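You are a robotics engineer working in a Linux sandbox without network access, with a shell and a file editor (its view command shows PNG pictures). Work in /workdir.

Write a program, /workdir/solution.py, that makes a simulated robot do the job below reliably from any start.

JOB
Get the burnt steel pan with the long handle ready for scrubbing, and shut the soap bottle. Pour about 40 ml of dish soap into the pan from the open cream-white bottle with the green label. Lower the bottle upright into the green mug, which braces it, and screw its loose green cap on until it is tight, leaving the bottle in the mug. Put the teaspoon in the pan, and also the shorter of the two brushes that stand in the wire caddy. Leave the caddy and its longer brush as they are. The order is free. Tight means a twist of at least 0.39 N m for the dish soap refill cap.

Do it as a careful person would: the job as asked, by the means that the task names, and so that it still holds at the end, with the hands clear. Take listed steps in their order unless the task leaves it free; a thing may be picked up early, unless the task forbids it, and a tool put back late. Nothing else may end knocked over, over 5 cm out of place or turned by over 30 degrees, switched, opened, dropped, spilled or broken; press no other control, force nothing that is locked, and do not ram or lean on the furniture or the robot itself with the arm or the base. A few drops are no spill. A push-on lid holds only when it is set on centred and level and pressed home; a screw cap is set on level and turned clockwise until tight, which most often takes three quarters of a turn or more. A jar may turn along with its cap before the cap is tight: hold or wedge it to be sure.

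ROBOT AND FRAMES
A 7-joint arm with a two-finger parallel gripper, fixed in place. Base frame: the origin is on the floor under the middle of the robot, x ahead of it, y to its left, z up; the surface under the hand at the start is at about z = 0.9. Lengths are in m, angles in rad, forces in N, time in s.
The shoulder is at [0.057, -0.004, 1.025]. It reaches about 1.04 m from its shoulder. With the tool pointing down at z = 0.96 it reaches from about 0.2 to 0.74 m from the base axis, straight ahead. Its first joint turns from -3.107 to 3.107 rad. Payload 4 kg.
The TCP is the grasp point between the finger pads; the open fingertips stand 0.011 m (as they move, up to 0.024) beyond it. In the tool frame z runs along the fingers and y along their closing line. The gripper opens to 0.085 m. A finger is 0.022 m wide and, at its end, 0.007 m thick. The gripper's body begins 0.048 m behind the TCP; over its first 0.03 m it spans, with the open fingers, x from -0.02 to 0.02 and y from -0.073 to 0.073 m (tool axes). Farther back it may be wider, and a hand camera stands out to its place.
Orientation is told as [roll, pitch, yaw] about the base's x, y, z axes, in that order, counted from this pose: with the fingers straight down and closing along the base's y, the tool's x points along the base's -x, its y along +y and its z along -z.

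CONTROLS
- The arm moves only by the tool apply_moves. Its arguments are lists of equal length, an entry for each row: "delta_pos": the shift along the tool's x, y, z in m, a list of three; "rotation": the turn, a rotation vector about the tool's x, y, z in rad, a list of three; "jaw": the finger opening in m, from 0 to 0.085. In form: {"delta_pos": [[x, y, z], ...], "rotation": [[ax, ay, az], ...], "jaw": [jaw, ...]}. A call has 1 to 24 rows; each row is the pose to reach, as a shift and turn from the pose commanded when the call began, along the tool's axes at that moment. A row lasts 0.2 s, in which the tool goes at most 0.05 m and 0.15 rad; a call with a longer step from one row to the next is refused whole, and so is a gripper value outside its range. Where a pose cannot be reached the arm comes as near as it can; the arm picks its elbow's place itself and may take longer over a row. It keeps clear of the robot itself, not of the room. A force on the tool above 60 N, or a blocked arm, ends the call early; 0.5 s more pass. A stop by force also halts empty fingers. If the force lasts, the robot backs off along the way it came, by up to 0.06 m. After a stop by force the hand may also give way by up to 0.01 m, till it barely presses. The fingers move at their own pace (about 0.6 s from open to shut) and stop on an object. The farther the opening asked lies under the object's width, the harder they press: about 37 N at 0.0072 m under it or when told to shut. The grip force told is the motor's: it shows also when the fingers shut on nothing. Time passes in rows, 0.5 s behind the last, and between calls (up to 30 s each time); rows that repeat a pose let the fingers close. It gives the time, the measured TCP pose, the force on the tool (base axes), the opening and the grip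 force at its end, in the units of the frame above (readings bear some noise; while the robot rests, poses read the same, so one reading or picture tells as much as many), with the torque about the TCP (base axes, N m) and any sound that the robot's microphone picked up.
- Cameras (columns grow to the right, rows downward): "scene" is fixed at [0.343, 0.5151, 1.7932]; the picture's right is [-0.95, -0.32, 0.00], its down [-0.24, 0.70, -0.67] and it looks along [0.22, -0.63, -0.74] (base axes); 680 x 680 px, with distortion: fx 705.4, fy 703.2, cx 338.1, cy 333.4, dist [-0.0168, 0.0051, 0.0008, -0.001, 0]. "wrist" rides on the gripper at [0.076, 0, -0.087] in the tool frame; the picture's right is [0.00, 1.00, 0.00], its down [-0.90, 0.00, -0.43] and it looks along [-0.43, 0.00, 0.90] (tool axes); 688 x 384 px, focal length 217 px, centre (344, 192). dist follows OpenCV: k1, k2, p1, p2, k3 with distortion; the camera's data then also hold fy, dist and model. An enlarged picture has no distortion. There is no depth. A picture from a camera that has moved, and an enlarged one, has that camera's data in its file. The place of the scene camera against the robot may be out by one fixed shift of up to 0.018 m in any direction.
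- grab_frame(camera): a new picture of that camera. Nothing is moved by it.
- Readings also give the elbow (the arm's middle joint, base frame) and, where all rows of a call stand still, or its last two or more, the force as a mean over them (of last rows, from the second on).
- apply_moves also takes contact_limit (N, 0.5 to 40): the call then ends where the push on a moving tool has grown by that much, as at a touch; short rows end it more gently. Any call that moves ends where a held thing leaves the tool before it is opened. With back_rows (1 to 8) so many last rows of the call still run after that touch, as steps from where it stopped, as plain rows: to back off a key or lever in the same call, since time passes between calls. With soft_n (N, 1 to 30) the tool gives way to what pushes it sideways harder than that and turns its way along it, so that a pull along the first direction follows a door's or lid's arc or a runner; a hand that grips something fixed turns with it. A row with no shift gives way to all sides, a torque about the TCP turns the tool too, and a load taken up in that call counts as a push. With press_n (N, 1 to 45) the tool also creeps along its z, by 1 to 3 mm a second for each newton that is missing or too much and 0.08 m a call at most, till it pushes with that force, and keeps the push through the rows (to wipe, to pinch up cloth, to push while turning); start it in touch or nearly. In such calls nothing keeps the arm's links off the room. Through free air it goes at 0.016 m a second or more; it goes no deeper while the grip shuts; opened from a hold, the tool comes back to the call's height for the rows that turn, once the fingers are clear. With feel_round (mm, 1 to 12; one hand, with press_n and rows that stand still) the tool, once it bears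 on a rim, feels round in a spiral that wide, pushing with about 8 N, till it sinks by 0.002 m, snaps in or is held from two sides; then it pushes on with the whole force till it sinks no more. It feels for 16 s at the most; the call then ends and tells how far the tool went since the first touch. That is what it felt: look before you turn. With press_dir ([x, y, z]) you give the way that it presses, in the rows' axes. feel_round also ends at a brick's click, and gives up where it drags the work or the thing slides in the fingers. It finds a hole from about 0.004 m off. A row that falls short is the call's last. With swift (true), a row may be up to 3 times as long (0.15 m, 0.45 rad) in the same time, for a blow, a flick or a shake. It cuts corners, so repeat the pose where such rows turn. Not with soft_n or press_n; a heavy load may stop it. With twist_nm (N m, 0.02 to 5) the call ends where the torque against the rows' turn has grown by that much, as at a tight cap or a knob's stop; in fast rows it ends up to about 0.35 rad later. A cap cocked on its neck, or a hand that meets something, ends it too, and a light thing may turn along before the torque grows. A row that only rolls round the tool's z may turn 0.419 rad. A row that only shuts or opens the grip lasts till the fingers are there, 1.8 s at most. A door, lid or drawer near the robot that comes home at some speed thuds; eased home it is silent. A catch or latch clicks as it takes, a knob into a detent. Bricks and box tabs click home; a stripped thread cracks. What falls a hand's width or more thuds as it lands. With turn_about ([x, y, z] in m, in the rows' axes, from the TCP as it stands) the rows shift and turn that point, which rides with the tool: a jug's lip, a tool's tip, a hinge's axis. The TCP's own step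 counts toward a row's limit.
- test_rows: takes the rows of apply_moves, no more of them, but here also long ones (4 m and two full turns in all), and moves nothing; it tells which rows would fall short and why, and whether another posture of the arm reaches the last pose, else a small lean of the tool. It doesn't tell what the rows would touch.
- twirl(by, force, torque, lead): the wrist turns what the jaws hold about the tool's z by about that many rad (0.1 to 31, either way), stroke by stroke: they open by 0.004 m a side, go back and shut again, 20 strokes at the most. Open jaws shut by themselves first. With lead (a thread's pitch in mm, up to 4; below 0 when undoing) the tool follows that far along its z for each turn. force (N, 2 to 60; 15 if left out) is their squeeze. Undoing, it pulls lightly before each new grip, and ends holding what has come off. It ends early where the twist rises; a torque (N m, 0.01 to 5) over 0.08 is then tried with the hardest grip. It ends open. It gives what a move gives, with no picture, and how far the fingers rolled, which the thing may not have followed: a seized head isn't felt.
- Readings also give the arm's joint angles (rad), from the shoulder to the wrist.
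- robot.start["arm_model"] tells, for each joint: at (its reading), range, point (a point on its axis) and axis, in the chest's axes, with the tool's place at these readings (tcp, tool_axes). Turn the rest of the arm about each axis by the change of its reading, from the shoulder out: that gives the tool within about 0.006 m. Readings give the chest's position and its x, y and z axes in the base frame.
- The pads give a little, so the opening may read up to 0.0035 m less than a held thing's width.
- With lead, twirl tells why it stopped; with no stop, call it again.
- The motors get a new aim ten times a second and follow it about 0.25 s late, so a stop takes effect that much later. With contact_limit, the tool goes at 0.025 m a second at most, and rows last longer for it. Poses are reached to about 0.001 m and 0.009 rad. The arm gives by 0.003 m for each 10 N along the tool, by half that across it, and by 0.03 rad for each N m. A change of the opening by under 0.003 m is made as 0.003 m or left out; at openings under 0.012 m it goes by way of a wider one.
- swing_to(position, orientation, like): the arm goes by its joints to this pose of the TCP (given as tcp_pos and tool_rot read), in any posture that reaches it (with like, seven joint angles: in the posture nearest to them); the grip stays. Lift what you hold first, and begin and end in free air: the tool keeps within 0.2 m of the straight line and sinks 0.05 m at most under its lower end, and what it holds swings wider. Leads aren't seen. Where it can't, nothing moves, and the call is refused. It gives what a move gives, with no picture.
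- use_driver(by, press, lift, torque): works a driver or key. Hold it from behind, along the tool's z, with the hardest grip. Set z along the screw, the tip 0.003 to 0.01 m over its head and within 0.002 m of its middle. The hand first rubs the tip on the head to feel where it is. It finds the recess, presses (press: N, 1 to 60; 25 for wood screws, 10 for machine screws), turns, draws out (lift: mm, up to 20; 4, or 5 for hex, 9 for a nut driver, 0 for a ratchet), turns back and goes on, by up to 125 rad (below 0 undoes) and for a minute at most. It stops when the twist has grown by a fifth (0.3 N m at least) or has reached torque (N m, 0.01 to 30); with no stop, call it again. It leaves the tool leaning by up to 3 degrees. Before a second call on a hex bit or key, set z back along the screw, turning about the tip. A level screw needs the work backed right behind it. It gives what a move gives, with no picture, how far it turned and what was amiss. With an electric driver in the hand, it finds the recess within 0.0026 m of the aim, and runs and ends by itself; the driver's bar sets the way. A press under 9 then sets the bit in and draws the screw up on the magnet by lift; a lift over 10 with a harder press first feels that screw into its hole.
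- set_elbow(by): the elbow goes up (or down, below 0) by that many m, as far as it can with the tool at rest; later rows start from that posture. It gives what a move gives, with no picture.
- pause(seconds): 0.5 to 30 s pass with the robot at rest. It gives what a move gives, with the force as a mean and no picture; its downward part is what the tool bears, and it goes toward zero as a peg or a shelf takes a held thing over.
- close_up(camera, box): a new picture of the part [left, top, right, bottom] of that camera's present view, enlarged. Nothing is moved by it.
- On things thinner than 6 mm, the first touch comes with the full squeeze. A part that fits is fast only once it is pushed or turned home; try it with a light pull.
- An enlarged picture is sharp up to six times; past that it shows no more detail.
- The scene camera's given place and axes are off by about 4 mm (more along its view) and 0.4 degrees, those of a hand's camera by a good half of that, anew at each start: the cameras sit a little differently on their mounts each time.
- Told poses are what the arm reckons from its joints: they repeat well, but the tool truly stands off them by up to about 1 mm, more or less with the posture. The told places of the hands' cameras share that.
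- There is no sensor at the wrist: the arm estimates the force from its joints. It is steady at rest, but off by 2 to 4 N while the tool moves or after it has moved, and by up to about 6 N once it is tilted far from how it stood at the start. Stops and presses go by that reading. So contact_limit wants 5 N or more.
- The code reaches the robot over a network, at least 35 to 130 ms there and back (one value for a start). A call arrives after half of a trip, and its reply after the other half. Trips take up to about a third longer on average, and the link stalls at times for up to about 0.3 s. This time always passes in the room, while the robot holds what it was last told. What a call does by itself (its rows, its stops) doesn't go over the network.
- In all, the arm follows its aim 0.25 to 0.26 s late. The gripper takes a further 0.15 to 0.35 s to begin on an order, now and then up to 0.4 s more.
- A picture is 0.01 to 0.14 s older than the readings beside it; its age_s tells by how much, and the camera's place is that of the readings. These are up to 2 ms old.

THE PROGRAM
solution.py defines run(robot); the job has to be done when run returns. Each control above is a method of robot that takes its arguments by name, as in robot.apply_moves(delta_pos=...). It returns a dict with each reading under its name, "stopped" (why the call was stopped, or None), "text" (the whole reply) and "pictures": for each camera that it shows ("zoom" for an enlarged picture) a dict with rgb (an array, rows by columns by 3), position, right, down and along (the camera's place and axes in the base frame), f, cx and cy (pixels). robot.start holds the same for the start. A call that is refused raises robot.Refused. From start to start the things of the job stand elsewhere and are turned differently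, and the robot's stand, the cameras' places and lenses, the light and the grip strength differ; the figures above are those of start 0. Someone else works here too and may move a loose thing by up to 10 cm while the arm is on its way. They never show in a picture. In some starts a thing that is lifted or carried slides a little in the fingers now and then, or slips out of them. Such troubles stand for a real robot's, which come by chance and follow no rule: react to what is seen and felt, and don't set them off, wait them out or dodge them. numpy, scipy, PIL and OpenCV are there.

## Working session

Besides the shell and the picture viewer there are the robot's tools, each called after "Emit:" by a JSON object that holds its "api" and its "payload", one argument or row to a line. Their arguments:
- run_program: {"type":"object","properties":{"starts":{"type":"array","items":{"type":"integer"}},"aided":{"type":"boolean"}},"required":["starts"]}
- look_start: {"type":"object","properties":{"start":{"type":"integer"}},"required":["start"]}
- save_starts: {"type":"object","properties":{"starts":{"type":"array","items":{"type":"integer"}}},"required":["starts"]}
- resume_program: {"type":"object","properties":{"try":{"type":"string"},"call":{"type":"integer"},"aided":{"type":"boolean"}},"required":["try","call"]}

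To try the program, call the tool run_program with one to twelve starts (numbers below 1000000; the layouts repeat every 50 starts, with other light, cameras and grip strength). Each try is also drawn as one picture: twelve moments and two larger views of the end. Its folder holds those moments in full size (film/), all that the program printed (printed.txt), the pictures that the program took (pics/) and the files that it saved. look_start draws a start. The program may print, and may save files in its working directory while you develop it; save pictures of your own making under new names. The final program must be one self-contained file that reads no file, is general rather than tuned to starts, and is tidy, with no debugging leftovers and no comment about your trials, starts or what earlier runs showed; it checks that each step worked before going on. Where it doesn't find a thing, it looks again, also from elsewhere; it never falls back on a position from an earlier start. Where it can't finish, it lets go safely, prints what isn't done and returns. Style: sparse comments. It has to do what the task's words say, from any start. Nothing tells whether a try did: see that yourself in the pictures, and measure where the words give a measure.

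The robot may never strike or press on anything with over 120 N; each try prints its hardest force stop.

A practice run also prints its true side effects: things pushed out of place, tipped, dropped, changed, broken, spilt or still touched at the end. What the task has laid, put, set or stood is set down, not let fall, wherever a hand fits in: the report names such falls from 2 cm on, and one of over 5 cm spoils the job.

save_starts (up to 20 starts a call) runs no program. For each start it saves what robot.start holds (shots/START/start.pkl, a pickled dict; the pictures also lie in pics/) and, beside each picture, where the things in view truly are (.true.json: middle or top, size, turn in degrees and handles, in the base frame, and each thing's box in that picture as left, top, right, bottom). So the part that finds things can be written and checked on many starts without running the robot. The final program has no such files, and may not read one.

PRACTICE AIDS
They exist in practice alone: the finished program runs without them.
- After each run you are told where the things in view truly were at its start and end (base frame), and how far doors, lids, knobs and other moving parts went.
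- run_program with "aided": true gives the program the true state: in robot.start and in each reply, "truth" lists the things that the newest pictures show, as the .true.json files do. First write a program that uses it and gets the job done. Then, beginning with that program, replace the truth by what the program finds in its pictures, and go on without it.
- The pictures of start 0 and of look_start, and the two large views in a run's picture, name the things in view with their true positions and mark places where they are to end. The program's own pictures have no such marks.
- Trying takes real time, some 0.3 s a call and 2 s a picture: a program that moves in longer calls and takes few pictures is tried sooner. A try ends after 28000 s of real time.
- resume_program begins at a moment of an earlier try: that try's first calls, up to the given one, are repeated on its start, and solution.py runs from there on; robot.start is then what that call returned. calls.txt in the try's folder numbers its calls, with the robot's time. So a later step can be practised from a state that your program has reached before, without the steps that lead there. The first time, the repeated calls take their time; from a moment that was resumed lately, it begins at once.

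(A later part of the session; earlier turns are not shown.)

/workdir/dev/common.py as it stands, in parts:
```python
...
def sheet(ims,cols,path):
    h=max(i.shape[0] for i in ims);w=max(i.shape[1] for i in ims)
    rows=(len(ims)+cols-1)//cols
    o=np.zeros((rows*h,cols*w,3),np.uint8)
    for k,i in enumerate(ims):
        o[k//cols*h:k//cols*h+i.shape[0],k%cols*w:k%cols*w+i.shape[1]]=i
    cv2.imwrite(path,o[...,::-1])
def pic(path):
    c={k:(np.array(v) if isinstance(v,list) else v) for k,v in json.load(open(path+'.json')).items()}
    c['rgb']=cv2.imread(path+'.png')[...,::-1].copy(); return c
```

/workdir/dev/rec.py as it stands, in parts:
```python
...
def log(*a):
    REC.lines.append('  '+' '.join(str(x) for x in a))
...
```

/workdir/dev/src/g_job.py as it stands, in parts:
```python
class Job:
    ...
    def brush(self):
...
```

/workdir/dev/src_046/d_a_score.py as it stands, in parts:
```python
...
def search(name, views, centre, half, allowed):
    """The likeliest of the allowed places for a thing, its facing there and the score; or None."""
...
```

```bash
cd /workdir/dev; cat src/b_arm.py; grep -n "def fit_stem" -A45 src/d_fit.py; cat rec.py; cat common.py
```

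```text
def post_distance(P, centre, radius, top):
    out = np.hypot(P[:, 0] - centre[0], P[:, 1] - centre[1]) - radius
    return corner_distance(out, P[:, 2] - COUNTER - top)


def corner_distance(*gaps):
    gaps = np.array(gaps)
    return np.linalg.norm(np.maximum(gaps, 0), axis=0) + np.minimum(gaps.max(axis=0), 0)


def rod_distance(P, a, b, radius):
    along = np.clip((P - a) @ (b - a) / ((b - a) @ (b - a)), 0, 1)
    return np.linalg.norm(P - a - along[:, None] * (b - a), axis=1) - radius


class World:
    """Where the things were last seen, and how near a set of spheres comes to them."""

    def __init__(self):
        self.at = {}
        self.facing = {}
        self.inward = None
        self.spots = []

    def braced(self):
        return {"bottle", "mug"} <= set(self.at) and apart(self.at["bottle"], self.at["mug"]) < MUG_R

    def note(self, name, place, facing):
        """Takes in a sighting; the mug goes with the bottle that stands in it."""
        if name == "bottle" and self.braced():
            self.at["mug"] = above(place + (self.at["mug"] - place) * 0.002 / max(apart(self.at["mug"], place), 0.002))
        self.at[name], self.facing[name] = place, facing

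    def along(self):
        """The direction along the wall from the pan toward the caddy."""
        left = np.cross(UP, self.inward)
        return left * np.sign((self.at["caddy"] - self.at["pan"]) @ left)

    def distances(self, P):
        at, facing = self.at, self.facing
        yield "counter", P[:, 2] - COUNTER
        if "bottle" in at:
            for radius, top in ((BOTTLE_R, 0.145), (0.027, 0.163), (0.02, 0.2)):
                yield "bottle", post_distance(P, at["bottle"], radius, top)
        if "mug" in at:
            yield "mug", post_distance(P, at["mug"], MUG_R, MUG_H)
            yield "mug", post_distance(P, at["mug"] + 0.06 * heading(facing["mug"]), 0.017, 0.085)
        if "cap" in at:
            yield "cap", post_distance(P, at["cap"], CAP_R, CAP_H)
        for name, radius in (("spoon", 0.012), ("brush", 0.035)):
            if name in at:
                half = 0.06 * heading(facing.get(name) or 0.0)
                yield name, rod_distance(P, at[name] - half, at[name] + half, radius)
        if "pan" in at:
            wall = np.abs(np.hypot(*(P - at["pan"]).T[:2]) - PAN_R + 0.003) - 0.004
            yield "pan", corner_distance(wall, P[:, 2] - COUNTER - PAN_H)
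            way = heading(facing["pan"])
            yield "pan", rod_distance(P, above(at["pan"], 0.056) + PAN_R * way,
                                      above(at["pan"], 0.087) + (PAN_REACH - 0.01) * way, 0.013)
        if self.inward is None:
            return
        depth = P @ self.inward
        yield "wall", max(at["pan"] @ self.inward + PAN_R, at["caddy"] @ self.inward + 0.12) - depth
        front, side, height = at["caddy"] @ self.inward - depth, (P - at["caddy"]) @ self.along(), P[:, 2] - COUNTER
        for reach, half, top in ((0.04, 0.155, 0.095), (0.012, 0.142, 0.165), (0.045, 0.12, 0.165)):
            yield "caddy", corner_distance(front - reach, np.abs(side) - half, height - top)
        yield "caddy", corner_distance(front - 0.04, np.abs(side - 0.03) - 0.08, height - 0.25)
        yield "tap", corner_distance(front - 0.22, np.abs(side - 0.2) - 0.04, height - 0.40)

    def clearance(self, spheres, skip=()):
        return min((float((d - spheres[:, 3]).min()) for name, d in self.distances(spheres[:, :3]) if name not in skip),
                   default=1.0)


def between(a, b, step, swivel):
    """Poses from a to b, at most a step and a swivel apart."""
    spin = turn_of(a[1].T @ b[1])
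    count = int(max(1, np.ceil(np.linalg.norm(b[0] - a[0]) / step), np.ceil(np.linalg.norm(spin) / swivel)))
    return [(a[0] + (b[0] - a[0]) * k / count, a[1] @ turn(spin * k / count)) for k in range(1, count + 1)]


def through(poses, step, swivel):
    return poses[:1] + [pose for a, b in zip(poses, poses[1:]) for pose in between(a, b, step, swivel)]


def placed(spheres, p, R):
    return np.c_[spheres[:, :3] @ R.T + p, spheres[:, 3]]


LIFTS = ((0, 0), (0, 0.04), (0.3, 0), (0.3, 0.05), (0, 0.1), (0.6, 0), (0.6, 0.06), (0.3, 0.12), (0, 0.18))


class Arm:
    def __init__(self, robot, world):
        self.robot, self.world = robot, world
        self.model = Kinematics(robot.start)
        self.jaw = OPEN
        self.load = NOTHING
        self.note(robot.start)

    def note(self, reply):
        self.p = np.array(reply["tcp_pos"])
        self.R = Rotation.from_euler("xyz", reply["tool_rot"]).as_matrix() @ DOWNWARD
        self.q = np.array(reply["joint angles"])
        self.width = reply["gripper_width"]
        self.force, self.torque = np.array(reply.get("mean force", reply["force"])), np.array(reply["torque"])
        self.stopped = reply["stopped"]

    def rows(self, poses, **options):
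        self.note(self.robot.apply_moves(delta_pos=[(self.R.T @ (p - self.p)).tolist() for p, _ in poses],
                                         rotation=[turn_of(self.R.T @ R).tolist() for _, R in poses],
                                         jaw=[float(self.jaw)] * len(poses), **options))

    def trace(self, poses, step=0.04, swivel=0.12, **options):
        """Moves through the poses; False where the arm was stopped or fell short."""
        path = through([(self.p, self.R)] + poses, step, swivel)[1:]
        size = int(np.ceil(len(path) / np.ceil(len(path) / 24)))
        for k in range(0, len(path), size):
            part = path[k:k + size]
            self.rows(part, **options)
            if not self.stopped and not self.near(*part[-1], 0.006, 0.025) and self.near(*part[-1], 0.03, 0.1):
                self.rows(part[-1:], **options)
            if self.stopped or not self.near(*part[-1], 0.006, 0.025):
                return False
        return True

    def move(self, poses, **options):
        if not self.trace(poses, **options):
            raise Trouble(self.hindrance())

    def hindrance(self):
        return self.stopped.split(";")[0] if self.stopped else "the arm did not get to its pose"

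    def go(self, p, R=None, **options):
        return self.trace([(p, self.R if R is None else R)], **options)

    def near(self, p, R, shift, angle):
        return np.linalg.norm(p - self.p) < shift and np.linalg.norm(turn_of(self.R.T @ R)) < angle

    def settle(self, p, R, shift=0.001, angle=0.008):
        for _ in range(4):
            if self.near(p, R, shift, angle):
                return
            self.go(p, R)

    def feel(self, p, R=None, limit=6.0, step=0.003):
        """Creeps toward the pose; True where something was touched on the way."""
        self.go(p, R, step=step, contact_limit=limit)
        return bool(self.stopped)

    def withdraw(self, p):
        """Draws the hand off a thing; parting from it can end the first call."""
        self.go(p, step=0.02) or self.go(p, step=0.02)

    def grip(self, jaw):
        if jaw != self.jaw:
            self.jaw = jaw
            self.rows([(self.p, self.R)] * 2)

    def wait(self, seconds):
        self.note(self.robot.pause(seconds=seconds))

    def lift_elbow(self):
        """Rows let the elbow drift sideways and down."""
        if abs(self.q[2]) > 0.5:
            self.note(self.robot.set_elbow(by=0.2))

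    def body(self, p, R, q=None, jaw=None):
        """Spheres over the hand and its load and, given a posture, over the arm's links."""
        parts = [placed(np.vstack([hand_spheres(self.width if jaw is None else jaw), self.load]), p, R)]
        if q is not None:
            points, axes = self.model.forward(q)[2:]
            shoulder, elbow, wrist = points[1::2]
            parts += [beads(shoulder, elbow, 0.052, 10)[2:], beads(elbow, wrist, 0.052, 8)]
            for end, bow in ((shoulder, -axes[3]), (wrist, axes[3])):
                parts.append(beads(elbow + 0.05 * bow, elbow + 0.11 * unit(end - elbow) + 0.04 * bow, 0.05, 3))
        return np.vstack(parts)

    def room(self, poses, skip=(), jaw=None, q=None):
        """The least clearance along the poses and the postures that reach them; -1 where one is out of reach."""
        least, postures = 1.0, []
        for p, R in poses:
            q = self.model.solve(p, R) if q is None else self.model.follow(q, p, R)
            if q is None or self.model.margin(q) < 0.06:
                return -1.0, None
            least = min(least, self.world.clearance(self.body(p, R, q, jaw), skip))
            postures.append(q)
        return least, np.array(postures)

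    def choose(self, options, skip=(), jaw=None, onward=False, need=0.003, enough=0.03, nimble=True):
        """Of (cost, poses, label) options, the poses and label with most room and ease for the arm."""
        best, chosen = -np.inf, None
        for cost, poses, label in sorted(options, key=lambda option: option[0]):
            if 2.0 - cost <= best:
                break
            path = through([(self.p, self.R)] * onward + poses, 0.06, 0.25)[onward:]
            room, postures = self.room(path, skip, jaw, self.q if onward else None)
            if room < need:
                continue
            ease = min(min(self.model.margin(q) + 0.1, abs(q[5]) if nimble else 1.0) for q in postures)
            rating = np.sqrt(min(room / enough, 1.0)) + min(ease / 0.35, 1.0) - cost
            if rating > best:
                best, chosen = rating, (poses, label)
        if chosen is None:
            raise Trouble("there is no room for the hand")
        return chosen

    def stations(self, a, b, splits=2):
        """Postures to swing through from a to b, so that the hand does not sag on its way."""
        middle = (a + b) / 2
        ends = [self.model.forward(q)[0][2] for q in (a, b)]
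        lowest = min(self.model.forward(q)[0][2] for q in np.linspace(a, b, 7))
        p, R = self.model.forward(middle)[:2]
        if splits == 0 or lowest > min(ends) - 0.03:
            return [b]
        middle = self.model.follow(middle, np.r_[p[:2], np.mean(ends)], R)
        return [b] if middle is None else self.stations(a, middle, splits - 1) + self.stations(middle, b, splits - 1)

    def swing_room(self, stations):
        postures = [q for a, b in zip(stations, stations[1:]) for q in np.linspace(a, b, int(np.abs(b - a).max() / 0.08) + 3)]
        return min(self.world.clearance(self.body(*self.model.forward(q)[:2], q)) for q in postures)

    def swing(self, q, splits=2):
        p, R = self.model.forward(q)[:2]
        try:
            self.note(self.robot.swing_to(position=p.tolist(), like=q.tolist(),
                                          orientation=Rotation.from_matrix(R @ DOWNWARD).as_euler("xyz").tolist()))
        except self.robot.Refused:
            self.stopped = None
            return splits > 0 and self.swing((self.q + q) / 2, splits - 1) and self.swing(q, splits - 1)
        return not self.stopped

    def raised(self, p, R, q, height):
        """The pose lifted to that height, leant and drawn back as far as reach and room require, and its posture."""
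        out, side = heading(self.model.radial(p) + np.array([0, np.pi / 2]))
        need = min(0.02, self.room([(p, R)], q=q)[0] - 0.003)
        most, found = -1.0, ((p, R), q)
        for lean, back in LIFTS:
            top = above(p, max(height, p[2] - COUNTER)) - back * out, turn(-lean * side) @ R
            room, postures = self.room(between((p, R), top, 0.05, 0.2), q=q)
            if postures is not None and room > need:
                room = self.world.clearance(self.body(*top, postures[-1]))
                if room > most + 0.005:
                    most, found = room, (top, postures[-1])
                if most > 0.03:
                    break
        return found

    def rise(self):
        """Lifts the hand to above the tallest of the loose things."""
        if self.p[2] < COUNTER + 0.23:
            self.go(*self.raised(self.p, self.R, self.q, 0.26)[0], step=0.03)

    def travel(self, p, R, detour=True):
        """Goes through free air to the pose, over whatever is in the way."""
        goal = self.model.solve(p, R)
        if goal is None:
            raise Trouble("a pose is out of reach")
        routes = []
        for height in (0.0, 0.16, 0.24, 0.30, 0.36):
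            (first, a), (second, b) = self.raised(self.p, self.R, self.q, height), self.raised(p, R, goal, height)
            room, postures = self.room(between(first, second, 0.04, 0.12), q=a)
            if room > 0 and np.abs(np.diff([a, *postures], axis=0)).max() < 0.4 and np.abs(postures[-1] - b).max() < 1.3:
                routes.append((min(room, 0.035) + 0.002, [first, second], []))
            stations = self.stations(a, b)
            routes.append((min(self.swing_room([a] + stations), 0.035), [first], stations))
            if max(route[0] for route in routes) >= 0.035:
                break
        room, poses, stations = max(routes, key=lambda route: route[0])
        if room < 0.004 and detour:
            azimuth = self.model.radial((self.p + p) / 2)
            self.travel(above(self.model.shoulder + 0.5 * heading(azimuth), 0.36), tool_axes(azimuth, 0.9), False)
            return self.travel(p, R, False)
        if room < 0.004:
            raise Trouble("no free way was found")
        if not self.near(*poses[-1], 0.003, 0.015):
            self.move(poses)
        for q in stations:
            if not self.swing(q) and (self.stopped or not self.go(*self.model.forward(q)[:2])):
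                raise Trouble(self.hindrance())
        if not stations:
            self.lift_elbow()
        if not self.near(p, R, 0.003, 0.015):
            self.move([(p, R)], step=0.03)
166:def fit_stem(views, head):
167-    """The upright handle under the short brush's head: a point at the height of the grip, and its axis."""
168-    heights = np.linspace(-0.016, 0.012, 8)[:, None]
169-    grip, score = peak(lambda places: agreed(wood_score, views, places[:, None] + heights * UP, UP),
170-                       patch(above(head, BRUSH_GRIP_H), 0.028, 0.001))
171-    log("stem", round(score, 2))
172-    if score < 0.5:
173-        return None
174-
175-    def sides(x, view):
176-        axis = np.r_[x[2:], 1.0]
177-        line = np.r_[x[:2], grip[2]] + heights * axis
178-        return [(line + BRUSH_R * out, out, lambda *colour: colour[0])
179-                for out in np.multiply.outer([-1, 1], flanks(view, line, axis))]
180-
181-    x = fit_outline(views, sides, [*grip[:2], 0, 0], [0.003, 0.003, 0.1, 0.1], (0.003, 0.0015))[0]
182-    return np.r_[x[:2], grip[2]], unit([*x[2:], 1.0])
183-
184-
185-FITS = {"bottle": fit_bottle, "mug": fit_mug, "pan": fit_pan, "cap": fit_cap, "spoon": fit_spoon, "brush": fit_brush}
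186-
187-
188-def displacement(before, after, centre, radius):
189-    """How far the thing round a point has plainly shifted between two pictures of the fixed camera."""
190-    step, reach = 0.003, 37
191-    size = round(radius / step)
192-    old, new = (counter_map(view, centre, count * step, step)[:2] for view, count in ((before, size), (after, size + reach)))
193-    inside = np.linalg.norm(patch(0, size * step, step), axis=1).reshape(old.shape[1:]) < radius
194-    known, seen = np.isfinite(old[0]) & inside, np.isfinite(new[0])
195-
196-    def total(wide, narrow):
197-        return signal.correlate(np.where(seen, wide, 0.0), np.where(known, narrow, 0.0), "valid", "fft")
198-
199-    count = total(1.0, 1.0) + 0.01
200-    joint = first = second = 0.0
201-    for a, b in zip(old, new):
202-        joint = joint + total(b, a) - total(1.0, a) * total(b, 1.0) / count
203-        first = first + total(1.0, a * a) - total(1.0, a) ** 2 / count
204-        second = second + total(b * b, 1.0) - total(b, 1.0) ** 2 / count
205-    match, share = (2 * joint / (first + second + 0.005 * count)).ravel(), count.ravel() / inside.sum()
206-    shifts = patch(0, reach * step, step)
207-    here = np.where(share > 0.1, match, 0.65)[np.linalg.norm(shifts, axis=1) < 0.008].max()
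208-    match = np.where(share > 0.3, match, 0.0)
209-    log("moved", round(here, 2), round(match.max(), 2), shifts[match.argmax()].round(3), round(count[reach, reach] / inside.sum(), 2), round(match[np.linalg.norm(shifts, axis=1) > 0.03].max(), 2))
210-    return shifts[match.argmax()] * (match.max() > max(0.65, here + 0.15))
211-


import pickle, sys, traceback
NAMES={'bottle':'dish soap refill bottle','pan':'burnt milk pan','mug':'used mug','spoon':'used teaspoon','brush':'coconut fibre pot brush','cap':'dish soap refill cap','long':'wooden dish brush','wire':'wire sink caddy'}
REC=None
KNOWN='t,tcp_pos,tool_rot,force,mean force,torque,gripper_width,finger_force,joint angles,elbow,chest position,chest axes,joints allow a turn about the tool\'s z of'.split(',')
def log(*a):
    REC.lines.append('  '+' '.join(str(x) for x in a))
def say(*a):
    log(*a);print(*a)
class Rec:
    def __init__(s,robot):
        s.r=robot;s.start=robot.start;s.Refused=robot.Refused;s.T={};s.n=0;s.lines=[];s.shots=[];s.moves=[];s.take('start',{},robot.start)
    def take(s,name,kw,o):
        if 'tcp_pos' in o: s.last=o
        f=sys._getframe();tags=[]
        while f:
            n=f.f_code.co_name
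            if n not in ('take','call','run','rows','trace','<listcomp>','run0','attempt') and f.f_code.co_filename==s.take.__code__.co_filename:
                tags.append(n+(':'+f.f_locals['name'] if isinstance(f.f_locals.get('name'),str) else ''))
            f=f.f_back
        tag='/'.join(tags[::-1]);ch=[];seen=[]
        for t in o.get('truth') or []:
            for k,v in NAMES.items():
                if t['name']==v:
                    old=s.T.get(k);s.T[k]=t;seen.append(k)
                    if not old or old['centre']!=t['centre'] or old['yaw']!=t['yaw'] or old['tilt']!=t['tilt']:
                        ch.append('%s%s y%d t%d'%(k,t['centre'],t['yaw'],t['tilt']))
                    if old and np.linalg.norm(np.subtract(old['centre'],t['centre']))>0.012 and s.last['finger_force']<1 and 'lay' not in tag:
                        print('JUMP',s.n,tag,k,old['centre'],t['centre'],t['tilt'])
        s.lines.append('%d %.1f %s %s p%s w%.4f F%s %s %s %s'%(s.n,o.get('t',0),name,tag,o.get('tcp_pos'),o.get('gripper_width',0),o.get('force'),(o.get('stopped') or '')[:70],' '.join(l for l in o.get('text','').split('\n') if 'tcp_pos' in o and s.n and l.split(':')[0] not in KNOWN and not l.startswith('stopped'))[:200],' '.join(ch)))
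        if 'tcp_pos' in o: s.moves.append(dict(n=s.n,name=name,kw=kw,tag=tag,**{k:o.get(k) for k in ('tcp_pos','tool_rot','joint angles','elbow','stopped')}))
        for c in o.get('pictures') or {}:
            s.shots.append(dict(n=s.n,cam=c,of=kw.get('camera',c),tag=tag,T=dict(s.T),seen=seen,**{k:s.last.get(k) for k in ('tcp_pos','tool_rot','joint angles','gripper_width')}))
    def __getattr__(s,name):
        def call(**kw):
            s.n+=1
            try: o=getattr(s.r,name)(**kw)
            except s.Refused as e:
                s.lines.append('%d REFUSED %s %s'%(s.n,name,e));s.n-=1;raise
            s.take(name,kw,o);return o
        return call
SNAP={}
def snap(job):
    d=lambda o:{k:v for k,v in o.__dict__.items() if k not in ('robot','arm','world','eyes','plan','model','lens','hold','rims','planes','scenes','recalibrate')}
    SNAP[REC.n]=pickle.dumps(dict(job=d(job),arm=d(job.arm),eyes=d(job.eyes),world=d(job.world)))
_attempt=Job.attempt
def attempt(job,step,tries):
    def run0():
        snap(job);log('STEP',step.__name__,REC.n);return step()
    run0.__name__=step.__name__
    return _attempt(job,run0,tries)
Job.attempt=attempt
run0=run
def run(robot):
    global REC
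    REC=Rec(robot)
    try: run0(REC)
    except Exception: log(traceback.format_exc());print(traceback.format_exc()[-200:])
    pickle.dump(SNAP,open('snap.pkl','wb'));pickle.dump(REC.moves,open('moves.pkl','wb'));open('log.txt','w').write('\n'.join(REC.lines)+'\n');pickle.dump((REC.shots,{k:v for k,v in robot.start.items() if k!='pictures'}),open('shots.pkl','wb'))
import pickle, json, numpy as np, cv2
def load(s):
    d=pickle.load(open(f'/workdir/shots/{s}/start.pkl','rb'))
    T={}
    for c in ('wrist','scene'):
        for t in json.load(open(f'/workdir/shots/{s}/pics/000_{c}.true.json'))['things']:
            T[t['name']]=t
    return d,T
def sheet(ims,cols,path):
    h=max(i.shape[0] for i in ims);w=max(i.shape[1] for i in ims)
    rows=(len(ims)+cols-1)//cols
    o=np.zeros((rows*h,cols*w,3),np.uint8)
    for k,i in enumerate(ims):
        o[k//cols*h:k//cols*h+i.shape[0],k%cols*w:k%cols*w+i.shape[1]]=i
    cv2.imwrite(path,o[...,::-1])
def pic(path):
    c={k:(np.array(v) if isinstance(v,list) else v) for k,v in json.load(open(path+'.json')).items()}
    c['rgb']=cv2.imread(path+'.png')[...,::-1].copy(); return c
```

```bash
cd /workdir/dev; sed -n 1,12p ../runs/051_start591/log.txt | cut -c1-900; sed -n 384,392p ../runs/051_start591/log.txt; ls ../runs/051_start591/pics | grep -E "^(24|25)"
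```

```text
0 0.0 start __init__ p[0.3763, 0.0172, 1.2018] w0.0853 F[0.0, 0.0, 0.0]   bottle[0.661, -0.024, 0.995] y-62 t0 pan[0.874, -0.236, 0.949] y-72 t0 mug[0.414, -0.368, 0.947] y-77 t0 spoon[0.636, -0.169, 0.907] y46 t0 brush[0.813, 0.235, 1.004] y130 t5 cap[0.53, -0.05, 0.909] y-90 t0
  STEP survey 0
1 8.2 swing_to survey/sweep/travel/swing p[0.3094, -0.0169, 1.2803] w0.0853 F[2.4, 2.1, -0.7]   
2 0.0 grab_frame survey/sweep/frame pNone w0.0000 FNone   
3 10.1 apply_moves survey/sweep/travel/move p[0.3999, 0.1184, 1.2799] w0.0853 F[2.4, 1.2, 0.0]   
4 0.0 grab_frame survey/sweep/frame pNone w0.0000 FNone   
5 REFUSED swing_to it found no way there; nothing moved
5 12.0 swing_to survey/sweep/travel/swing/swing p[0.41, 0.0273, 1.2711] w0.0853 F[0.3, 1.0, 0.0]   
6 REFUSED swing_to it found no way there; nothing moved
6 13.4 swing_to survey/sweep/travel/swing/swing/swing p[0.4089, -0.0134, 1.2732] w0.0853 F[2.1, 2.0, -1.4]   
7 REFUSED swing_to it found no way there; nothing moved
7 14.2 apply_moves survey/sweep/travel/go p[0.4021, -0.0519, 1.2799] w0.0853 F[3.1, 1.7, -0.7]   
248 404.2 apply_moves brush/standing_brush/travel/move p[0.7359, 0.2302, 0.9989] w0.0853 F[2.1, 1.4, -1.5]   
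249 0.0 close_up brush/standing_brush/close_up pNone w0.0000 FNone   
  tuft 0.73
  stem 0.92
250 406.0 apply_moves brush/draw_brush/grip p[0.7359, 0.23, 0.999] w0.0384 F[2.3, 1.5, -1.5]   
251 407.5 apply_moves brush/draw_brush/move p[0.7536, 0.2283, 1.0022] w0.0384 F[1.3, 1.6, -2.1]   
252 410.6 apply_moves brush/draw_brush/feel/go p[0.8133, 0.2277, 1.0036] w0.0389 F[-1.3, 2.6, 1.9]   brush[0.812, 0.24, 0.996] y125 t24 wire[0.857, 0.183, 0.958] y-91 t1 long[0.865, 0.249, 1.02] y137 t23
253 411.9 apply_moves brush/draw_brush/grip p[0.8136, 0.228, 1.0032] w0.0252 F[2.1, 4.2, 1.9]   brush[0.816, 0.235, 0.991] y90 t33 wire[0.859, 0.177, 0.958] y-91 t1 long[0.868, 0.243, 1.02] y137 t23
254 413.7 apply_moves brush/draw_brush/clasp:brush/grip p[0.8136, 0.225, 1.0034] w0.0164 F[0.6, 3.2, 2.6]   brush[0.818, 0.234, 0.996] y88 t29 wire[0.859, 0.179, 0.958] y-92 t1 long[0.868, 0.245, 1.02] y136 t23
244_zoom.json
244_zoom.png
247_zoom.json
247_zoom.png
248_scene.json
248_scene.png
249_zoom.json
249_zoom.png
251_zoom.json
251_zoom.png
255_zoom.json
255_zoom.png
```

```bash
cd /workdir/dev; cat > br.py <<'E'
import glob,re,sys,numpy as np
for f in sorted(glob.glob('../runs/0[345]*_start*/log.txt')):
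    L=open(f).read().split('\n'); last=None; wire=None
    for i,l in enumerate(L):
        if 'draw_brush/feel/go' in l:
            p=eval(re.search(r' p(\[.*?\])',l).group(1))
            pp=eval(re.search(r' p(\[.*?\])',L[i-1]).group(1))
            w=np.subtract(p,pp)*[1,1,0]; w/=np.linalg.norm(w); left=np.cross([0,0,1],w)
            if last:
                d=np.array(p)+0.014*w-last[0]
                aft=[re.search(r'brush\[.*?t\d+',x) for x in L[i:i+3]]
                print(f[8:22],last[1],'ahead %.1f left %.1f'%(1000*d@w,1000*d@left),[a and a.group(0).split('] ')[1] for a in aft], 'WIRE' if 'wire' in l else '')
            break
        m=re.search(r' brush(\[.*?\]) (y-?\d+ t\d+)',l)
        if m: last=(np.array(eval(m.group(1))),m.group(2))
E
python3 br.py | tail -70
```

```text
030_start10/lo y130 t5 ahead 7.5 left -5.0 [None, None, 'y129 t4'] 
030_start6/log y130 t5 ahead 7.1 left -6.4 [None, None, 'y128 t4'] 
030_start8/log y130 t5 ahead 6.6 left -6.2 [None, None, 'y128 t4'] 
030_start9/log y130 t5 ahead 7.8 left -6.1 [None, None, 'y129 t4'] 
032_start111/l y130 t5 ahead 7.6 left -7.0 [None, None, 'y128 t3'] 
032_start112/l y130 t5 ahead 7.5 left -6.4 [None, None, 'y128 t4'] 
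032_start113/l y130 t5 ahead 2.4 left -8.9 [None, None, 'y129 t4'] 
032_start115/l y130 t5 ahead 7.5 left -7.1 [None, None, 'y129 t4'] 
032_start116/l y130 t5 ahead 8.2 left -6.7 [None, None, 'y128 t4'] 
032_start118/l y130 t5 ahead 6.8 left -6.7 [None, None, 'y128 t4'] 
032_start119/l y130 t5 ahead 8.2 left -5.2 [None, None, 'y129 t5'] 
032_start120/l y130 t5 ahead 8.1 left -6.2 [None, None, 'y129 t4'] 
032_start121/l y130 t5 ahead 8.1 left -5.4 [None, None, 'y128 t5'] 
032_start123/l y130 t5 ahead 7.7 left -7.0 [None, None, 'y128 t4'] 
032_start124/l y130 t5 ahead 7.0 left -9.1 [None, None, 'y128 t4'] 
032_start135/l y85 t5 ahead 5.8 left -7.3 [None, None, 'y82 t3'] 
036_start231/l y130 t5 ahead 7.6 left -6.5 [None, None, 'y129 t4'] 
036_start237/l y130 t5 ahead 9.1 left -5.3 [None, None, 'y128 t4'] 
037_start325/l y130 t5 ahead 7.0 left -5.5 [None, None, 'y129 t4'] 
037_start326/l y130 t5 ahead 9.2 left -7.1 [None, None, 'y129 t4'] 
037_start327/l y130 t5 ahead 6.8 left -6.7 [None, None, 'y128 t4'] 
037_start329/l y130 t5 ahead 8.1 left -6.3 [None, None, 'y128 t3'] 
037_start330/l y130 t5 ahead 9.2 left -7.4 [None, None, 'y127 t4'] 
037_start332/l y130 t5 ahead 6.5 left -7.5 [None, None, 'y128 t4'] 
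037_start334/l y130 t5 ahead 7.4 left -6.6 [None, None, 'y128 t4'] 
037_start336/l y130 t5 ahead 8.0 left -6.0 [None, None, 'y129 t3'] 
037_start338/l y130 t5 ahead 6.7 left -5.0 [None, None, 'y128 t4'] 
037_start339/l y130 t5 ahead 8.3 left -4.0 [None, None, 'y128 t4'] 
040_start432/l y130 t5 ahead 7.5 left -5.5 [None, None, 'y129 t4'] 
040_start441/l y130 t5 ahead 8.2 left -6.9 [None, None, 'y128 t4'] 
040_start442/l y130 t5 ahead 7.1 left -7.4 [None, None, 'y128 t3'] 
040_start443/l y130 t5 ahead 8.4 left -6.1 [None, None, 'y129 t4'] 
040_start444/l y130 t5 ahead 8.3 left -6.4 [None, None, 'y128 t4'] 
040_start445/l y130 t5 ahead 6.3 left -6.7 [None, None, 'y129 t4'] 
040_start446/l y130 t5 ahead 9.0 left -6.6 [None, None, 'y127 t4'] 
040_start447/l y130 t5 ahead 8.5 left -5.8 [None, None, 'y129 t4'] 
040_start448/l y130 t5 ahead 7.2 left -6.8 [None, None, 'y129 t4'] 
040_start449/l y130 t5 ahead 7.2 left -6.5 [None, None, 'y128 t4'] 
043_start560/l y130 t5 ahead 7.8 left -7.2 [None, None, 'y128 t4'] 
043_start567/l y130 t5 ahead 8.8 left -5.7 [None, None, 'y129 t4'] 
043_start571/l y130 t5 ahead 7.3 left -7.5 [None, None, 'y128 t4'] 
045_start560/l y130 t5 ahead 6.7 left -6.5 [None, None, 'y129 t4'] 
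045_start567/l y130 t5 ahead 9.7 left -5.5 [None, None, 'y129 t4'] 
045_start571/l y130 t5 ahead 6.9 left -5.8 [None, None, 'y127 t4'] 
045_start572/l y130 t5 ahead 7.5 left -6.5 [None, None, 'y128 t4'] 
045_start573/l y130 t5 ahead 7.1 left -6.1 [None, None, 'y128 t4'] 
045_start574/l y130 t5 ahead 7.9 left -6.1 [None, None, 'y128 t4'] 
045_start575/l y130 t5 ahead 6.4 left -5.1 [None, None, 'y128 t4'] 
045_start576/l y130 t5 ahead 6.3 left -6.9 [None, None, 'y128 t3'] 
045_start577/l y130 t5 ahead 7.5 left -7.8 [None, None, 'y127 t4'] 
045_start578/l y130 t5 ahead 6.5 left -6.7 [None, None, 'y128 t4'] 
047_start580/l y130 t5 ahead 8.6 left -5.1 [None, None, 'y127 t4'] 
047_start581/l y130 t5 ahead 7.6 left -5.4 [None, None, 'y129 t4'] 
047_start583/l y130 t5 ahead 5.9 left -7.5 [None, None, 'y127 t4'] 
047_start585/l y85 t5 ahead 6.7 left -6.8 [None, None, 'y82 t3'] 
047_start586/l y130 t5 ahead 9.4 left -6.0 [None, None, 'y129 t4'] 
047_start589/l y130 t5 ahead 8.9 left -5.8 [None, None, 'y129 t4'] 
047_start590/l y130 t5 ahead 10.0 left -6.8 [None, None, 'y127 t4'] 
049_start591/l y130 t5 ahead 13.9 left -6.4 ['y129 t5', None, 'y128 t4'] WIRE
049_start593/l y130 t5 ahead 7.0 left -6.9 [None, None, 'y128 t4'] 
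051_start582/l y130 t5 ahead 6.2 left -5.8 [None, None, 'y129 t4'] 
051_start585/l y85 t5 ahead 7.4 left -6.6 [None, None, 'y83 t4'] 
051_start587/l y130 t5 ahead 8.0 left -7.2 [None, None, 'y128 t4'] 
051_start591/l y130 t5 ahead 14.4 left -7.3 ['y125 t24', 'y90 t33', 'y88 t29'] WIRE
051_start593/l y130 t5 ahead 6.9 left -7.7 [None, None, 'y126 t4'] 
051_start594/l y130 t5 ahead 8.9 left -6.9 [None, None, 'y129 t4'] 
```

```bash
cd /workdir/dev; ls ../runs/051_start591/pics | tail -30; grep -n "close_up" ../runs/051_start591/calls.txt | tail -8
```

```text
268_scene.json
268_scene.png
271_scene.json
271_scene.png
276_zoom.json
276_zoom.png
277_scene.json
277_scene.png
278_zoom.json
278_zoom.png
279_zoom.json
279_zoom.png
280_scene.json
280_scene.png
281_zoom.json
281_zoom.png
284_zoom.json
284_zoom.png
288_zoom.json
288_zoom.png
300_scene.json
300_scene.png
303_scene.json
303_scene.png
308_zoom.json
308_zoom.png
309_scene.json
309_scene.png
310_zoom.json
310_zoom.png
237:237 390.2 s close_up
239:239 390.4 s close_up
240:240 390.6 s close_up
242:242 390.8 s close_up
245:245 397.0 s close_up
249:249 404.3 s close_up
268:268 440.1 s close_up
270:270 440.4 s close_up
```

```bash
cd /workdir/dev; python3 - <<'E'
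from common import *
import glob
fs=sorted(glob.glob('../runs/051_start591/pics/2[89]*_zoom.png'))
print(fs)
ims=[cv2.resize(pic(f[:-4])['rgb'],(600,600)) for f in fs[-2:]]
fs2=sorted(glob.glob('../runs/051_start593/pics/*_zoom.png'))
print(fs2[-6:])
ims+=[cv2.resize(pic(f[:-4])['rgb'],(600,600)) for f in fs2[-4:-2]]
sheet(ims,2,'../view/a.png')
E
grep -n "correction" ../runs/051_start591/log.txt ../runs/049_start591/log.txt
```

```text
['../runs/051_start591/pics/281_zoom.png', '../runs/051_start591/pics/284_zoom.png', '../runs/051_start591/pics/288_zoom.png']
['../runs/051_start593/pics/254_zoom.png', '../runs/051_start593/pics/256_zoom.png', '../runs/051_start593/pics/260_zoom.png', '../runs/051_start593/pics/264_zoom.png', '../runs/051_start593/pics/285_zoom.png', '../runs/051_start593/pics/287_zoom.png']
../runs/051_start591/log.txt:65:  correction [-0.9  1.3 -0.4  0.6  0.5 -1.5] [ 0.   0.4 -0.3 -0.5  0.3  0.1 -0.5  0.6 -0.1  0.2  0.2 -0.5]
../runs/051_start591/log.txt:118:  correction [-0.5  1.5  1.8 -1.7  1.9 -1. ] [-1.   0.1  0.6 -1.7  0.4  1.6 -0.2  0.7  0.6 -0.6  0.6 -0.3  6.7 -0.5]
../runs/049_start591/log.txt:63:  correction [-0.9  1.3 -0.4  0.7  0.5 -0.7] [ 0.   0.2 -0.1 -0.3  0.1  0.1 -0.5  0.6 -0.1  0.2  0.2 -0.2]
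../runs/049_start591/log.txt:117:  correction [-0.4  1.5  1.7 -1.6  2.3 -0.3] [-0.9 -0.1  0.7 -1.4  0.2  1.5 -0.2  0.8  0.6 -0.5  0.8 -0.1  5.  -0.6]
```

View /workdir/view/a.png

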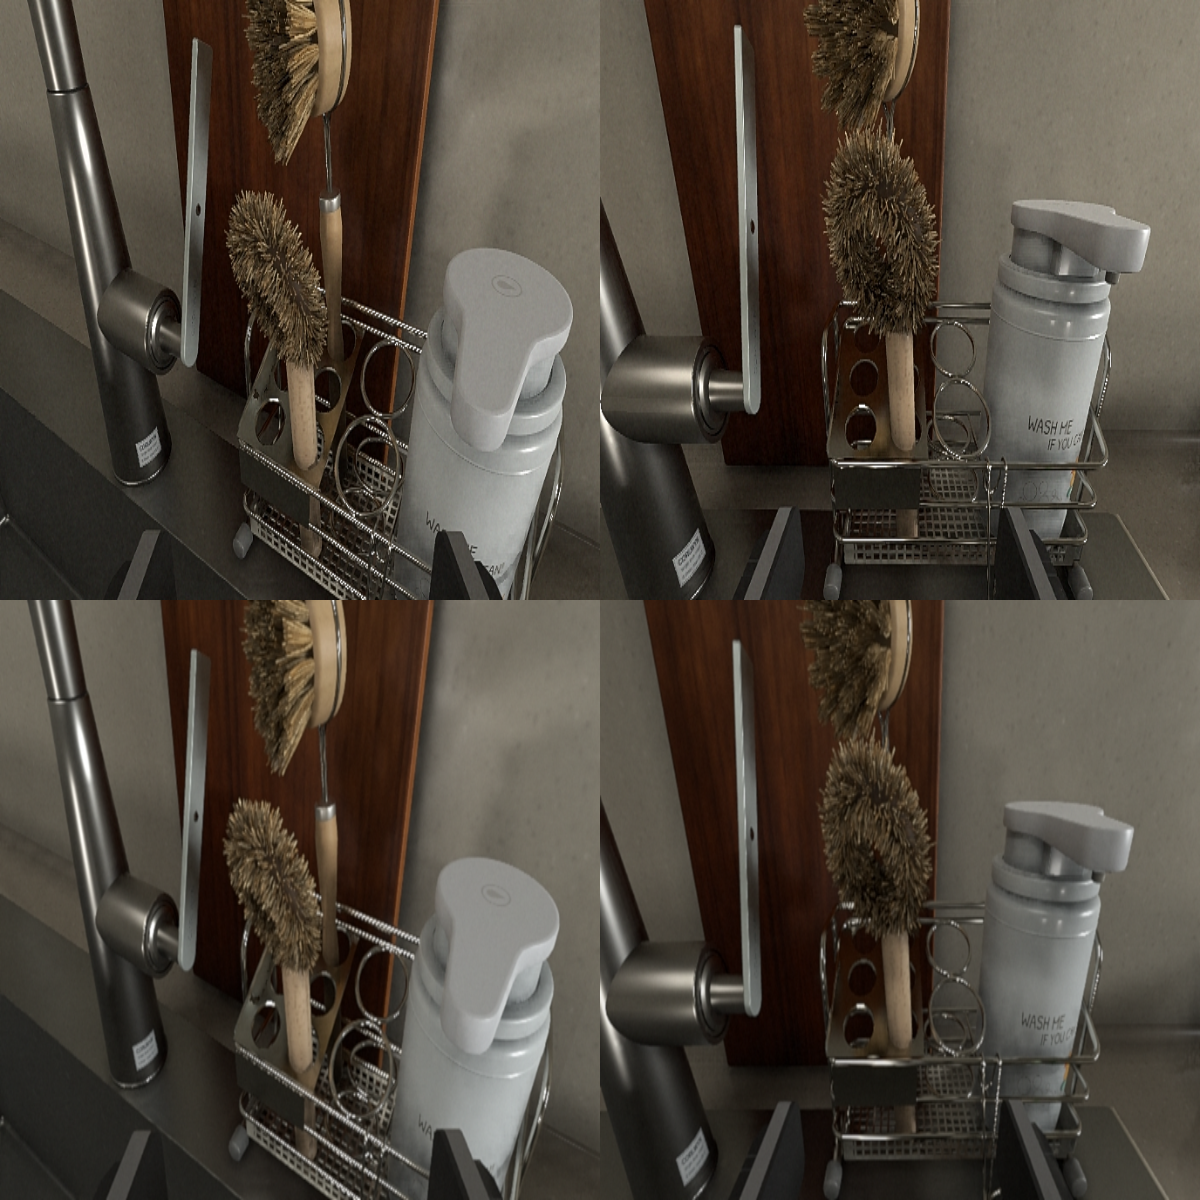

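```bash
cd /workdir/dev; sed -n 1,165p src/d_fit.py; cat src/c_cam.py | sed -n 1,80p
```

```text
def light(lightness, over_red, over_blue):
    return np.exp(lightness) / average(np.exp(lightness), 0.3)[..., None]


def dark(*colour):
    return -light(*colour)


def mouth_outline(mouth, axis=UP):
    return [circle(mouth, NECK_R, light, axis), circle(mouth, NECK_R - BOTTLE_WALL, dark, axis)]


def mouth_score(view, places, axis=UP):
    """How much a thin light ring like the bottle's mouth stands out round each place."""
    middle = NECK_R - BOTTLE_WALL / 2
    inner, rim, outer = (view.sample(places[:, None] + circle(0, middle + gap, None, axis, count=32)[0],
                                     0.0003 * view.scale(places.mean(0)))[0] for gap in (-0.0016, 0, 0.0016))
    return average(0.6 * np.tanh((rim - inner) / 0.15) + 0.4 * np.tanh((rim - outer) / 0.15), 0.6)


def near_mouth(view, mouth, axis, half):
    """The bottle's mouth as seen from a few centimetres away, or None."""
    sight = turn_between(UP, unit(mouth - view.position))
    mouth, score = peak(lambda places: mouth_score(view, places, axis),
                        mouth + lattice([half] * 3, [0.0007, 0.0007, 0.0015]) @ sight.T)
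    if score < 0.4:
        return None
    return fit_outline([view], lambda x, _: mouth_outline(x, axis), mouth, [0.002] * 3, (0.001, 0.0006, 0.0004))[0]


def fit_capped(view, foot):
    """The bottle as the cap on its neck shows it, or None."""
    cap, score = peak(lambda places: cap_score(view, places), patch(foot + (CAPPED_H - CAP_H) * UP, 0.024, 0.002))
    if score < 0.7:
        return None
    xy, share = fit_outline([view], lambda x, _: cap_outline(view, np.r_[x, cap[2]], cap), cap[:2], [0.01] * 2,
                            (0.008, 0.006, 0.003, 0.002))
    log("capped", round(score, 2), round(share, 2), xy.round(4))
    return (np.r_[xy, foot[2]], None) if share > 0.4 else None


def fit_bottle(view, foot, _):
    mouth, score = peak(lambda places: mouth_score(view, places), patch(foot + BOTTLE_H * UP, 0.028, 0.0007))
    log("score", round(score, 2))
    if score < 0.45:
        return fit_capped(view, foot)
    xy = fit_outline([view], lambda x, _: mouth_outline(np.r_[x, mouth[2]]), mouth[:2], [0.002] * 2, (0.001, 0.0005))[0]
    return np.r_[xy, foot[2]], None


def mug_rim_score(view, places):
    """How much a thin green ring stands out round each place."""
    blur = 0.0006 * view.scale(places.mean(0))
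    inner, rim, outer = (view.sample(places[:, None] + MUG_H * UP + (MUG_R + gap) * ring(32), blur)[1]
                         for gap in (-0.006, -0.0015, 0.003))
    return average(ramp(rim - inner, 0.015, 0.07) * (0.5 + 0.5 * ramp(rim - outer, 0.015, 0.07)))


def fit_mug(view, place, facing):
    place, score = peak(lambda places: mug_rim_score(view, places), patch(place, 0.03, 0.0012))
    log("score", round(score, 2))
    if score < 0.5:
        return None
    handles = np.nan_to_num(average(mug_green(*view.sample(place + 0.07 * UP + 0.058 * ring(72)[:, None] + disc(0.007)))))
    xy = fit_outline([view], lambda x, _: [circle(above(x, MUG_H), x[2], lambda *colour: colour[1])],
                     [*place[:2], MUG_R], [0.003] * 3, (0.003, 0.0015))[0]
    return above(xy), azimuth_of(handles ** 4 @ ring(72)) if handles.max() > 0.3 else facing


def pan_rim_score(view, places):
    """How well the burnt floor, its edge and the rim all show round each place."""
    blur, gap = 0.0008 * view.scale(places.mean(0)).clip(0, 4000), max(0.0025, 1.5 / view.scale(places.mean(0)))
    rim = [view.sample(places[:, None] + PAN_H * UP + (PAN_R + side * gap) * ring(40), blur)[0] for side in (-1, 0, 1)]
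    floor, wall = (view.sample(places[:, None] + PAN_FLOOR * UP + (PAN_FLOOR_R + side * gap) * ring(40), blur)[0]
                   for side in (-1, 1))
    edges = average(ramp(np.ptp(rim, axis=0), 0.05, 0.35), 0.25) + np.nan_to_num(average(ramp(wall - floor, 0.05, 0.35), 0.25))
    return pan_score(view, places) * edges / 2


def fit_pan(view, place, facing):
    for half, step in ((0.036, 0.003), (0.004, 0.0005)):
        place, score = peak(lambda places: pan_rim_score(view, places), patch(place, half, step))
    log("score", round(score, 2))
    if score < 0.4:
        return None
    azimuths = np.radians(np.arange(0.0, 360.0, 2.0))
    handles = np.nan_to_num(handle_score(view, place, azimuths))
    return place, azimuth_of((handles > 0.8 * handles.max()) @ heading(azimuths)) if handles.max() > 0.45 else facing


def cap_blob(view, centre):
    """The middle of the green shape near the centre, its least half width, and the direction of that."""
    across = turn_between(UP, unit(view.position - centre))[:, :2]
    tint = green(*view.sample(centre + lattice([0.036] * 2, [0.0005] * 2).reshape(145, 145, 2) @ across.T, 1.0))
    ground, full = np.percentile(np.nan_to_num(tint), [30, 95])
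    labels, _ = ndimage.label(ndimage.binary_opening(tint > ground + max(0.3 * (full - ground), 0.05), iterations=2))
    if not labels.any():
        return centre, 0.0, UP
    shape = cv2.moments(cv2.convexHull(np.argwhere(labels == np.bincount(labels[labels > 0]).argmax()).astype(np.int32)))
    spreads, axes = np.linalg.eigh(np.array([[shape["mu20"], shape["mu11"]], [shape["mu11"], shape["mu02"]]]) / shape["m00"])
    middle = 0.0005 * np.array([shape["m10"], shape["m01"]]) / shape["m00"] - 0.036
    return centre + across @ middle, 0.001 * np.sqrt(spreads[0]), across @ axes[:, 0]


def fit_cap(view, place, facing):
    """The loose cap. It has a facing, that of its axis, only where it lies on its side."""
    raised = (0.0 if facing is None else CAP_R - CAP_H / 2) * UP
    place, score = peak(lambda places: cap_score(view, places + raised), patch(place, 0.03, 0.003))
    middle, narrow, way = cap_blob(view, place + raised + CAP_H / 2 * UP)
    log("score", round(score, 2), round(narrow, 4))
    if score < 0.35 or not 0.007 < narrow < 0.023:
        return None
    sight = unit(view.position - middle)
    if sight[2] > 0.93 and view.position[2] > COUNTER + 0.26:
        facing = None if narrow > 0.88 * CAP_R else azimuth_of(way)
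    height = COUNTER + (CAP_H / 2 if facing is None else CAP_R)
    return above(middle + sight * (height - middle[2]) / sight[2]), facing


def cap_outline(view, foot, seen_at):
    """An upright cap's outline: its lower edge on the side that faces the camera, its upper edge on the other."""
    points, outward, measure = circle(foot, CAP_R - 0.0003, lambda _, over_red, over_blue: over_red + over_blue)
    away = outward @ (view.position - seen_at) < CAP_R
    return [(points + np.outer(away, CAP_H * UP), outward, measure)]


def cap_hollowness(view, face, axis):
    """How much a rim stands out from the middle of one of the cap's faces."""
    def contrast(places):
        inner, rim = (view.sample(places[:, None] + circle(0, radius, None, axis, count=32)[0], 1.5)
                      for radius in (0.0135, 0.0167))
        return average(ramp(np.abs(rim[0] - inner[0]), 0.05, 0.25) * ramp(green(*rim), 0.08, 0.16))

    return peak(contrast, face + patch(0, 0.001, 0.0005) @ turn_between(UP, axis).T)[1]


def fit_spoon(view, place, facing):
    """The middle of the spoon and the azimuth of its bowl; only a picture from afar tells its two ends apart."""
    swing = 180.0 if view.position[2] > COUNTER + 0.22 else 12.0
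    for half, step, turns in ((0.03, 0.002, np.arange(-swing, swing + 1, 6.0)), (0.005, 0.001, np.arange(-6.0, 6.1, 1.5))):
        scores, facings = spoon_scores([view], place, half, step, (facing or 0.0) + np.radians(turns))
        place, facing = patch(place, half, step)[scores.argmax()], facings[scores.argmax()]
    log("score", round(scores.max(), 2))
    return (place, facing) if scores.max() > 0.35 else None


def fit_brush(view, place, _):
    """The brush where it lies on the counter: its middle and the azimuth of its head."""
    ways = ring(120)

    def score(rows):
        way = ways[rows[:, 3].astype(int)][:, None]
        handle = rows[:, None, :3] + np.linspace(-0.07, 0.015, 7)[:, None] * (way + 0.08 * UP) + 0.014 * UP
        return wood_score(view, handle, way) * tuft_score(view, rows[:, :3] + 0.054 * way[:, 0] + 0.02 * UP)

    middles = patch(place, 0.064, 0.004)
    rows = np.c_[np.repeat(middles, 40, 0), np.tile(np.arange(0, 120, 3), len(middles))]
    best, _ = peak(score, rows)
    best, top = peak(score, (best + lattice([0.006, 0.006, 0, 2], [0.001, 0.001, 1, 1])))
    log("score", round(top, 2))
    return (best[:3], azimuth_of(ways[int(best[3])])) if top > 0.2 else None




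EYE = np.array([0.076, 0.0, -0.087])
EYE_AXES = np.array([[0.0, 1.0, 0.0], [-0.902, 0.0, -0.4317], [-0.4317, 0.0, 0.902]])


def blocked(eye, rays, spheres):
    offsets = spheres[:, :3] - eye
    tangent = np.sum(offsets ** 2, axis=1) - spheres[:, 3] ** 2
    return (rays @ offsets[tangent > 0].T > np.sqrt(tangent[tangent > 0])).any(-1)


def hand_blocks(jaw):
    """Corners of convex blocks that hold the parts of the gripper which its own camera sees."""
    half, tip = jaw / 2, fingertip(jaw)
    plates = ((0.012, [(half, tip + 0.0015), (half + 0.009, tip + 0.0015), (half + 0.018, tip - 0.04), (half, tip - 0.04)]),
              (0.021, [(half + 0.002, tip - 0.036), (half + 0.022, tip - 0.036), (half + 0.034, tip - 0.056),
                       (0.045, -0.1), (0.0, -0.075)]),
              (0.040, [(0.0, -0.064), (0.022, -0.064), (0.04, -0.085), (0.0, -0.085)]))
    return [np.array([[x, side * y, z] for x in (-depth, depth) for y, z in corners])
            for depth, corners in plates for side in (-1, 1)]


class View:
    """A picture with its camera. Colours are logarithms, counted from the given grey."""

    def __init__(self, picture, grey=None, correction=None):
        self.told = np.array(picture["position"], float)
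        self.told_axes = Rotation.from_matrix([picture["right"], picture["down"], picture["along"]]).as_matrix()
        self.focal = np.array([picture["f"], picture.get("fy", picture["f"])], float)
        self.centre = np.array([picture["cx"], picture["cy"]], float) - 0.5
        self.dist = picture.get("dist")
        self.correct(np.zeros(6) if correction is None else correction)
        self.rgb = np.asarray(picture["rgb"], np.float32)
        self.grey = np.median(self.rgb, axis=(0, 1)) + 1 if grey is None else grey
        self.hidden = np.zeros(self.rgb.shape[:2], np.uint8)
        self.blurred = {}

    def correct(self, correction):
        """Shifts and turns the camera in its own axes."""
        self.position = self.told + correction[:3] @ self.told_axes
        self.axes = turn(correction[3:]) @ self.told_axes

    def hand(self):
        """The tool's pose that goes with a picture of the hand's camera."""
        R = self.told_axes.T @ EYE_AXES
        return self.told - R @ EYE, R

    def project(self, P):
        local = (np.asarray(P, float) - self.position) @ self.axes.T
        flat = local[..., :2] / np.maximum(local[..., 2:], 1e-3)
        if self.dist is not None:
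            k1, k2, p1, p2, k3 = self.dist
            x, y = np.clip(flat[..., 0], -1.5, 1.5), np.clip(flat[..., 1], -1.5, 1.5)
            r2 = x * x + y * y
            gain = 1 + r2 * (k1 + r2 * (k2 + r2 * k3))
            flat = np.stack([x * gain + 2 * p1 * x * y + p2 * (r2 + 2 * x * x),
                             y * gain + p1 * (r2 + 2 * y * y) + 2 * p2 * x * y], -1)
        return flat * self.focal + self.centre

    def ray(self, pixel):
        flat = (np.asarray(pixel, float) - self.centre) / self.focal
        return unit(np.concatenate([flat, np.ones_like(flat[..., :1])], -1) @ self.axes)

    def scale(self, P):
        """Pixels to the metre at a point."""
        return self.focal[0] / np.maximum((P - self.position) @ self.axes[2], 0.01)

    def hide(self, spheres, blocks=()):
        rows, columns = self.hidden.shape
        rays = self.ray(np.stack(np.meshgrid(np.arange(1.5, columns, 4), np.arange(1.5, rows, 4)), -1))
        hit = blocked(self.position, rays, spheres).astype(np.uint8)
        self.hidden |= cv2.resize(hit, (columns, rows), interpolation=cv2.INTER_NEAREST)
        self.blurred = {}
        for block in blocks:
            cv2.fillConvexPoly(self.hidden, cv2.convexHull(np.clip(self.project(block), -2e4, 2e4).astype(np.int32)), 1)

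    def sample(self, P, blur=0.7):
        """Lightness, green over red and green over blue at the points; NaN where they are out of sight."""
        blur = max(0.5, round(2 * blur) / 2)
```

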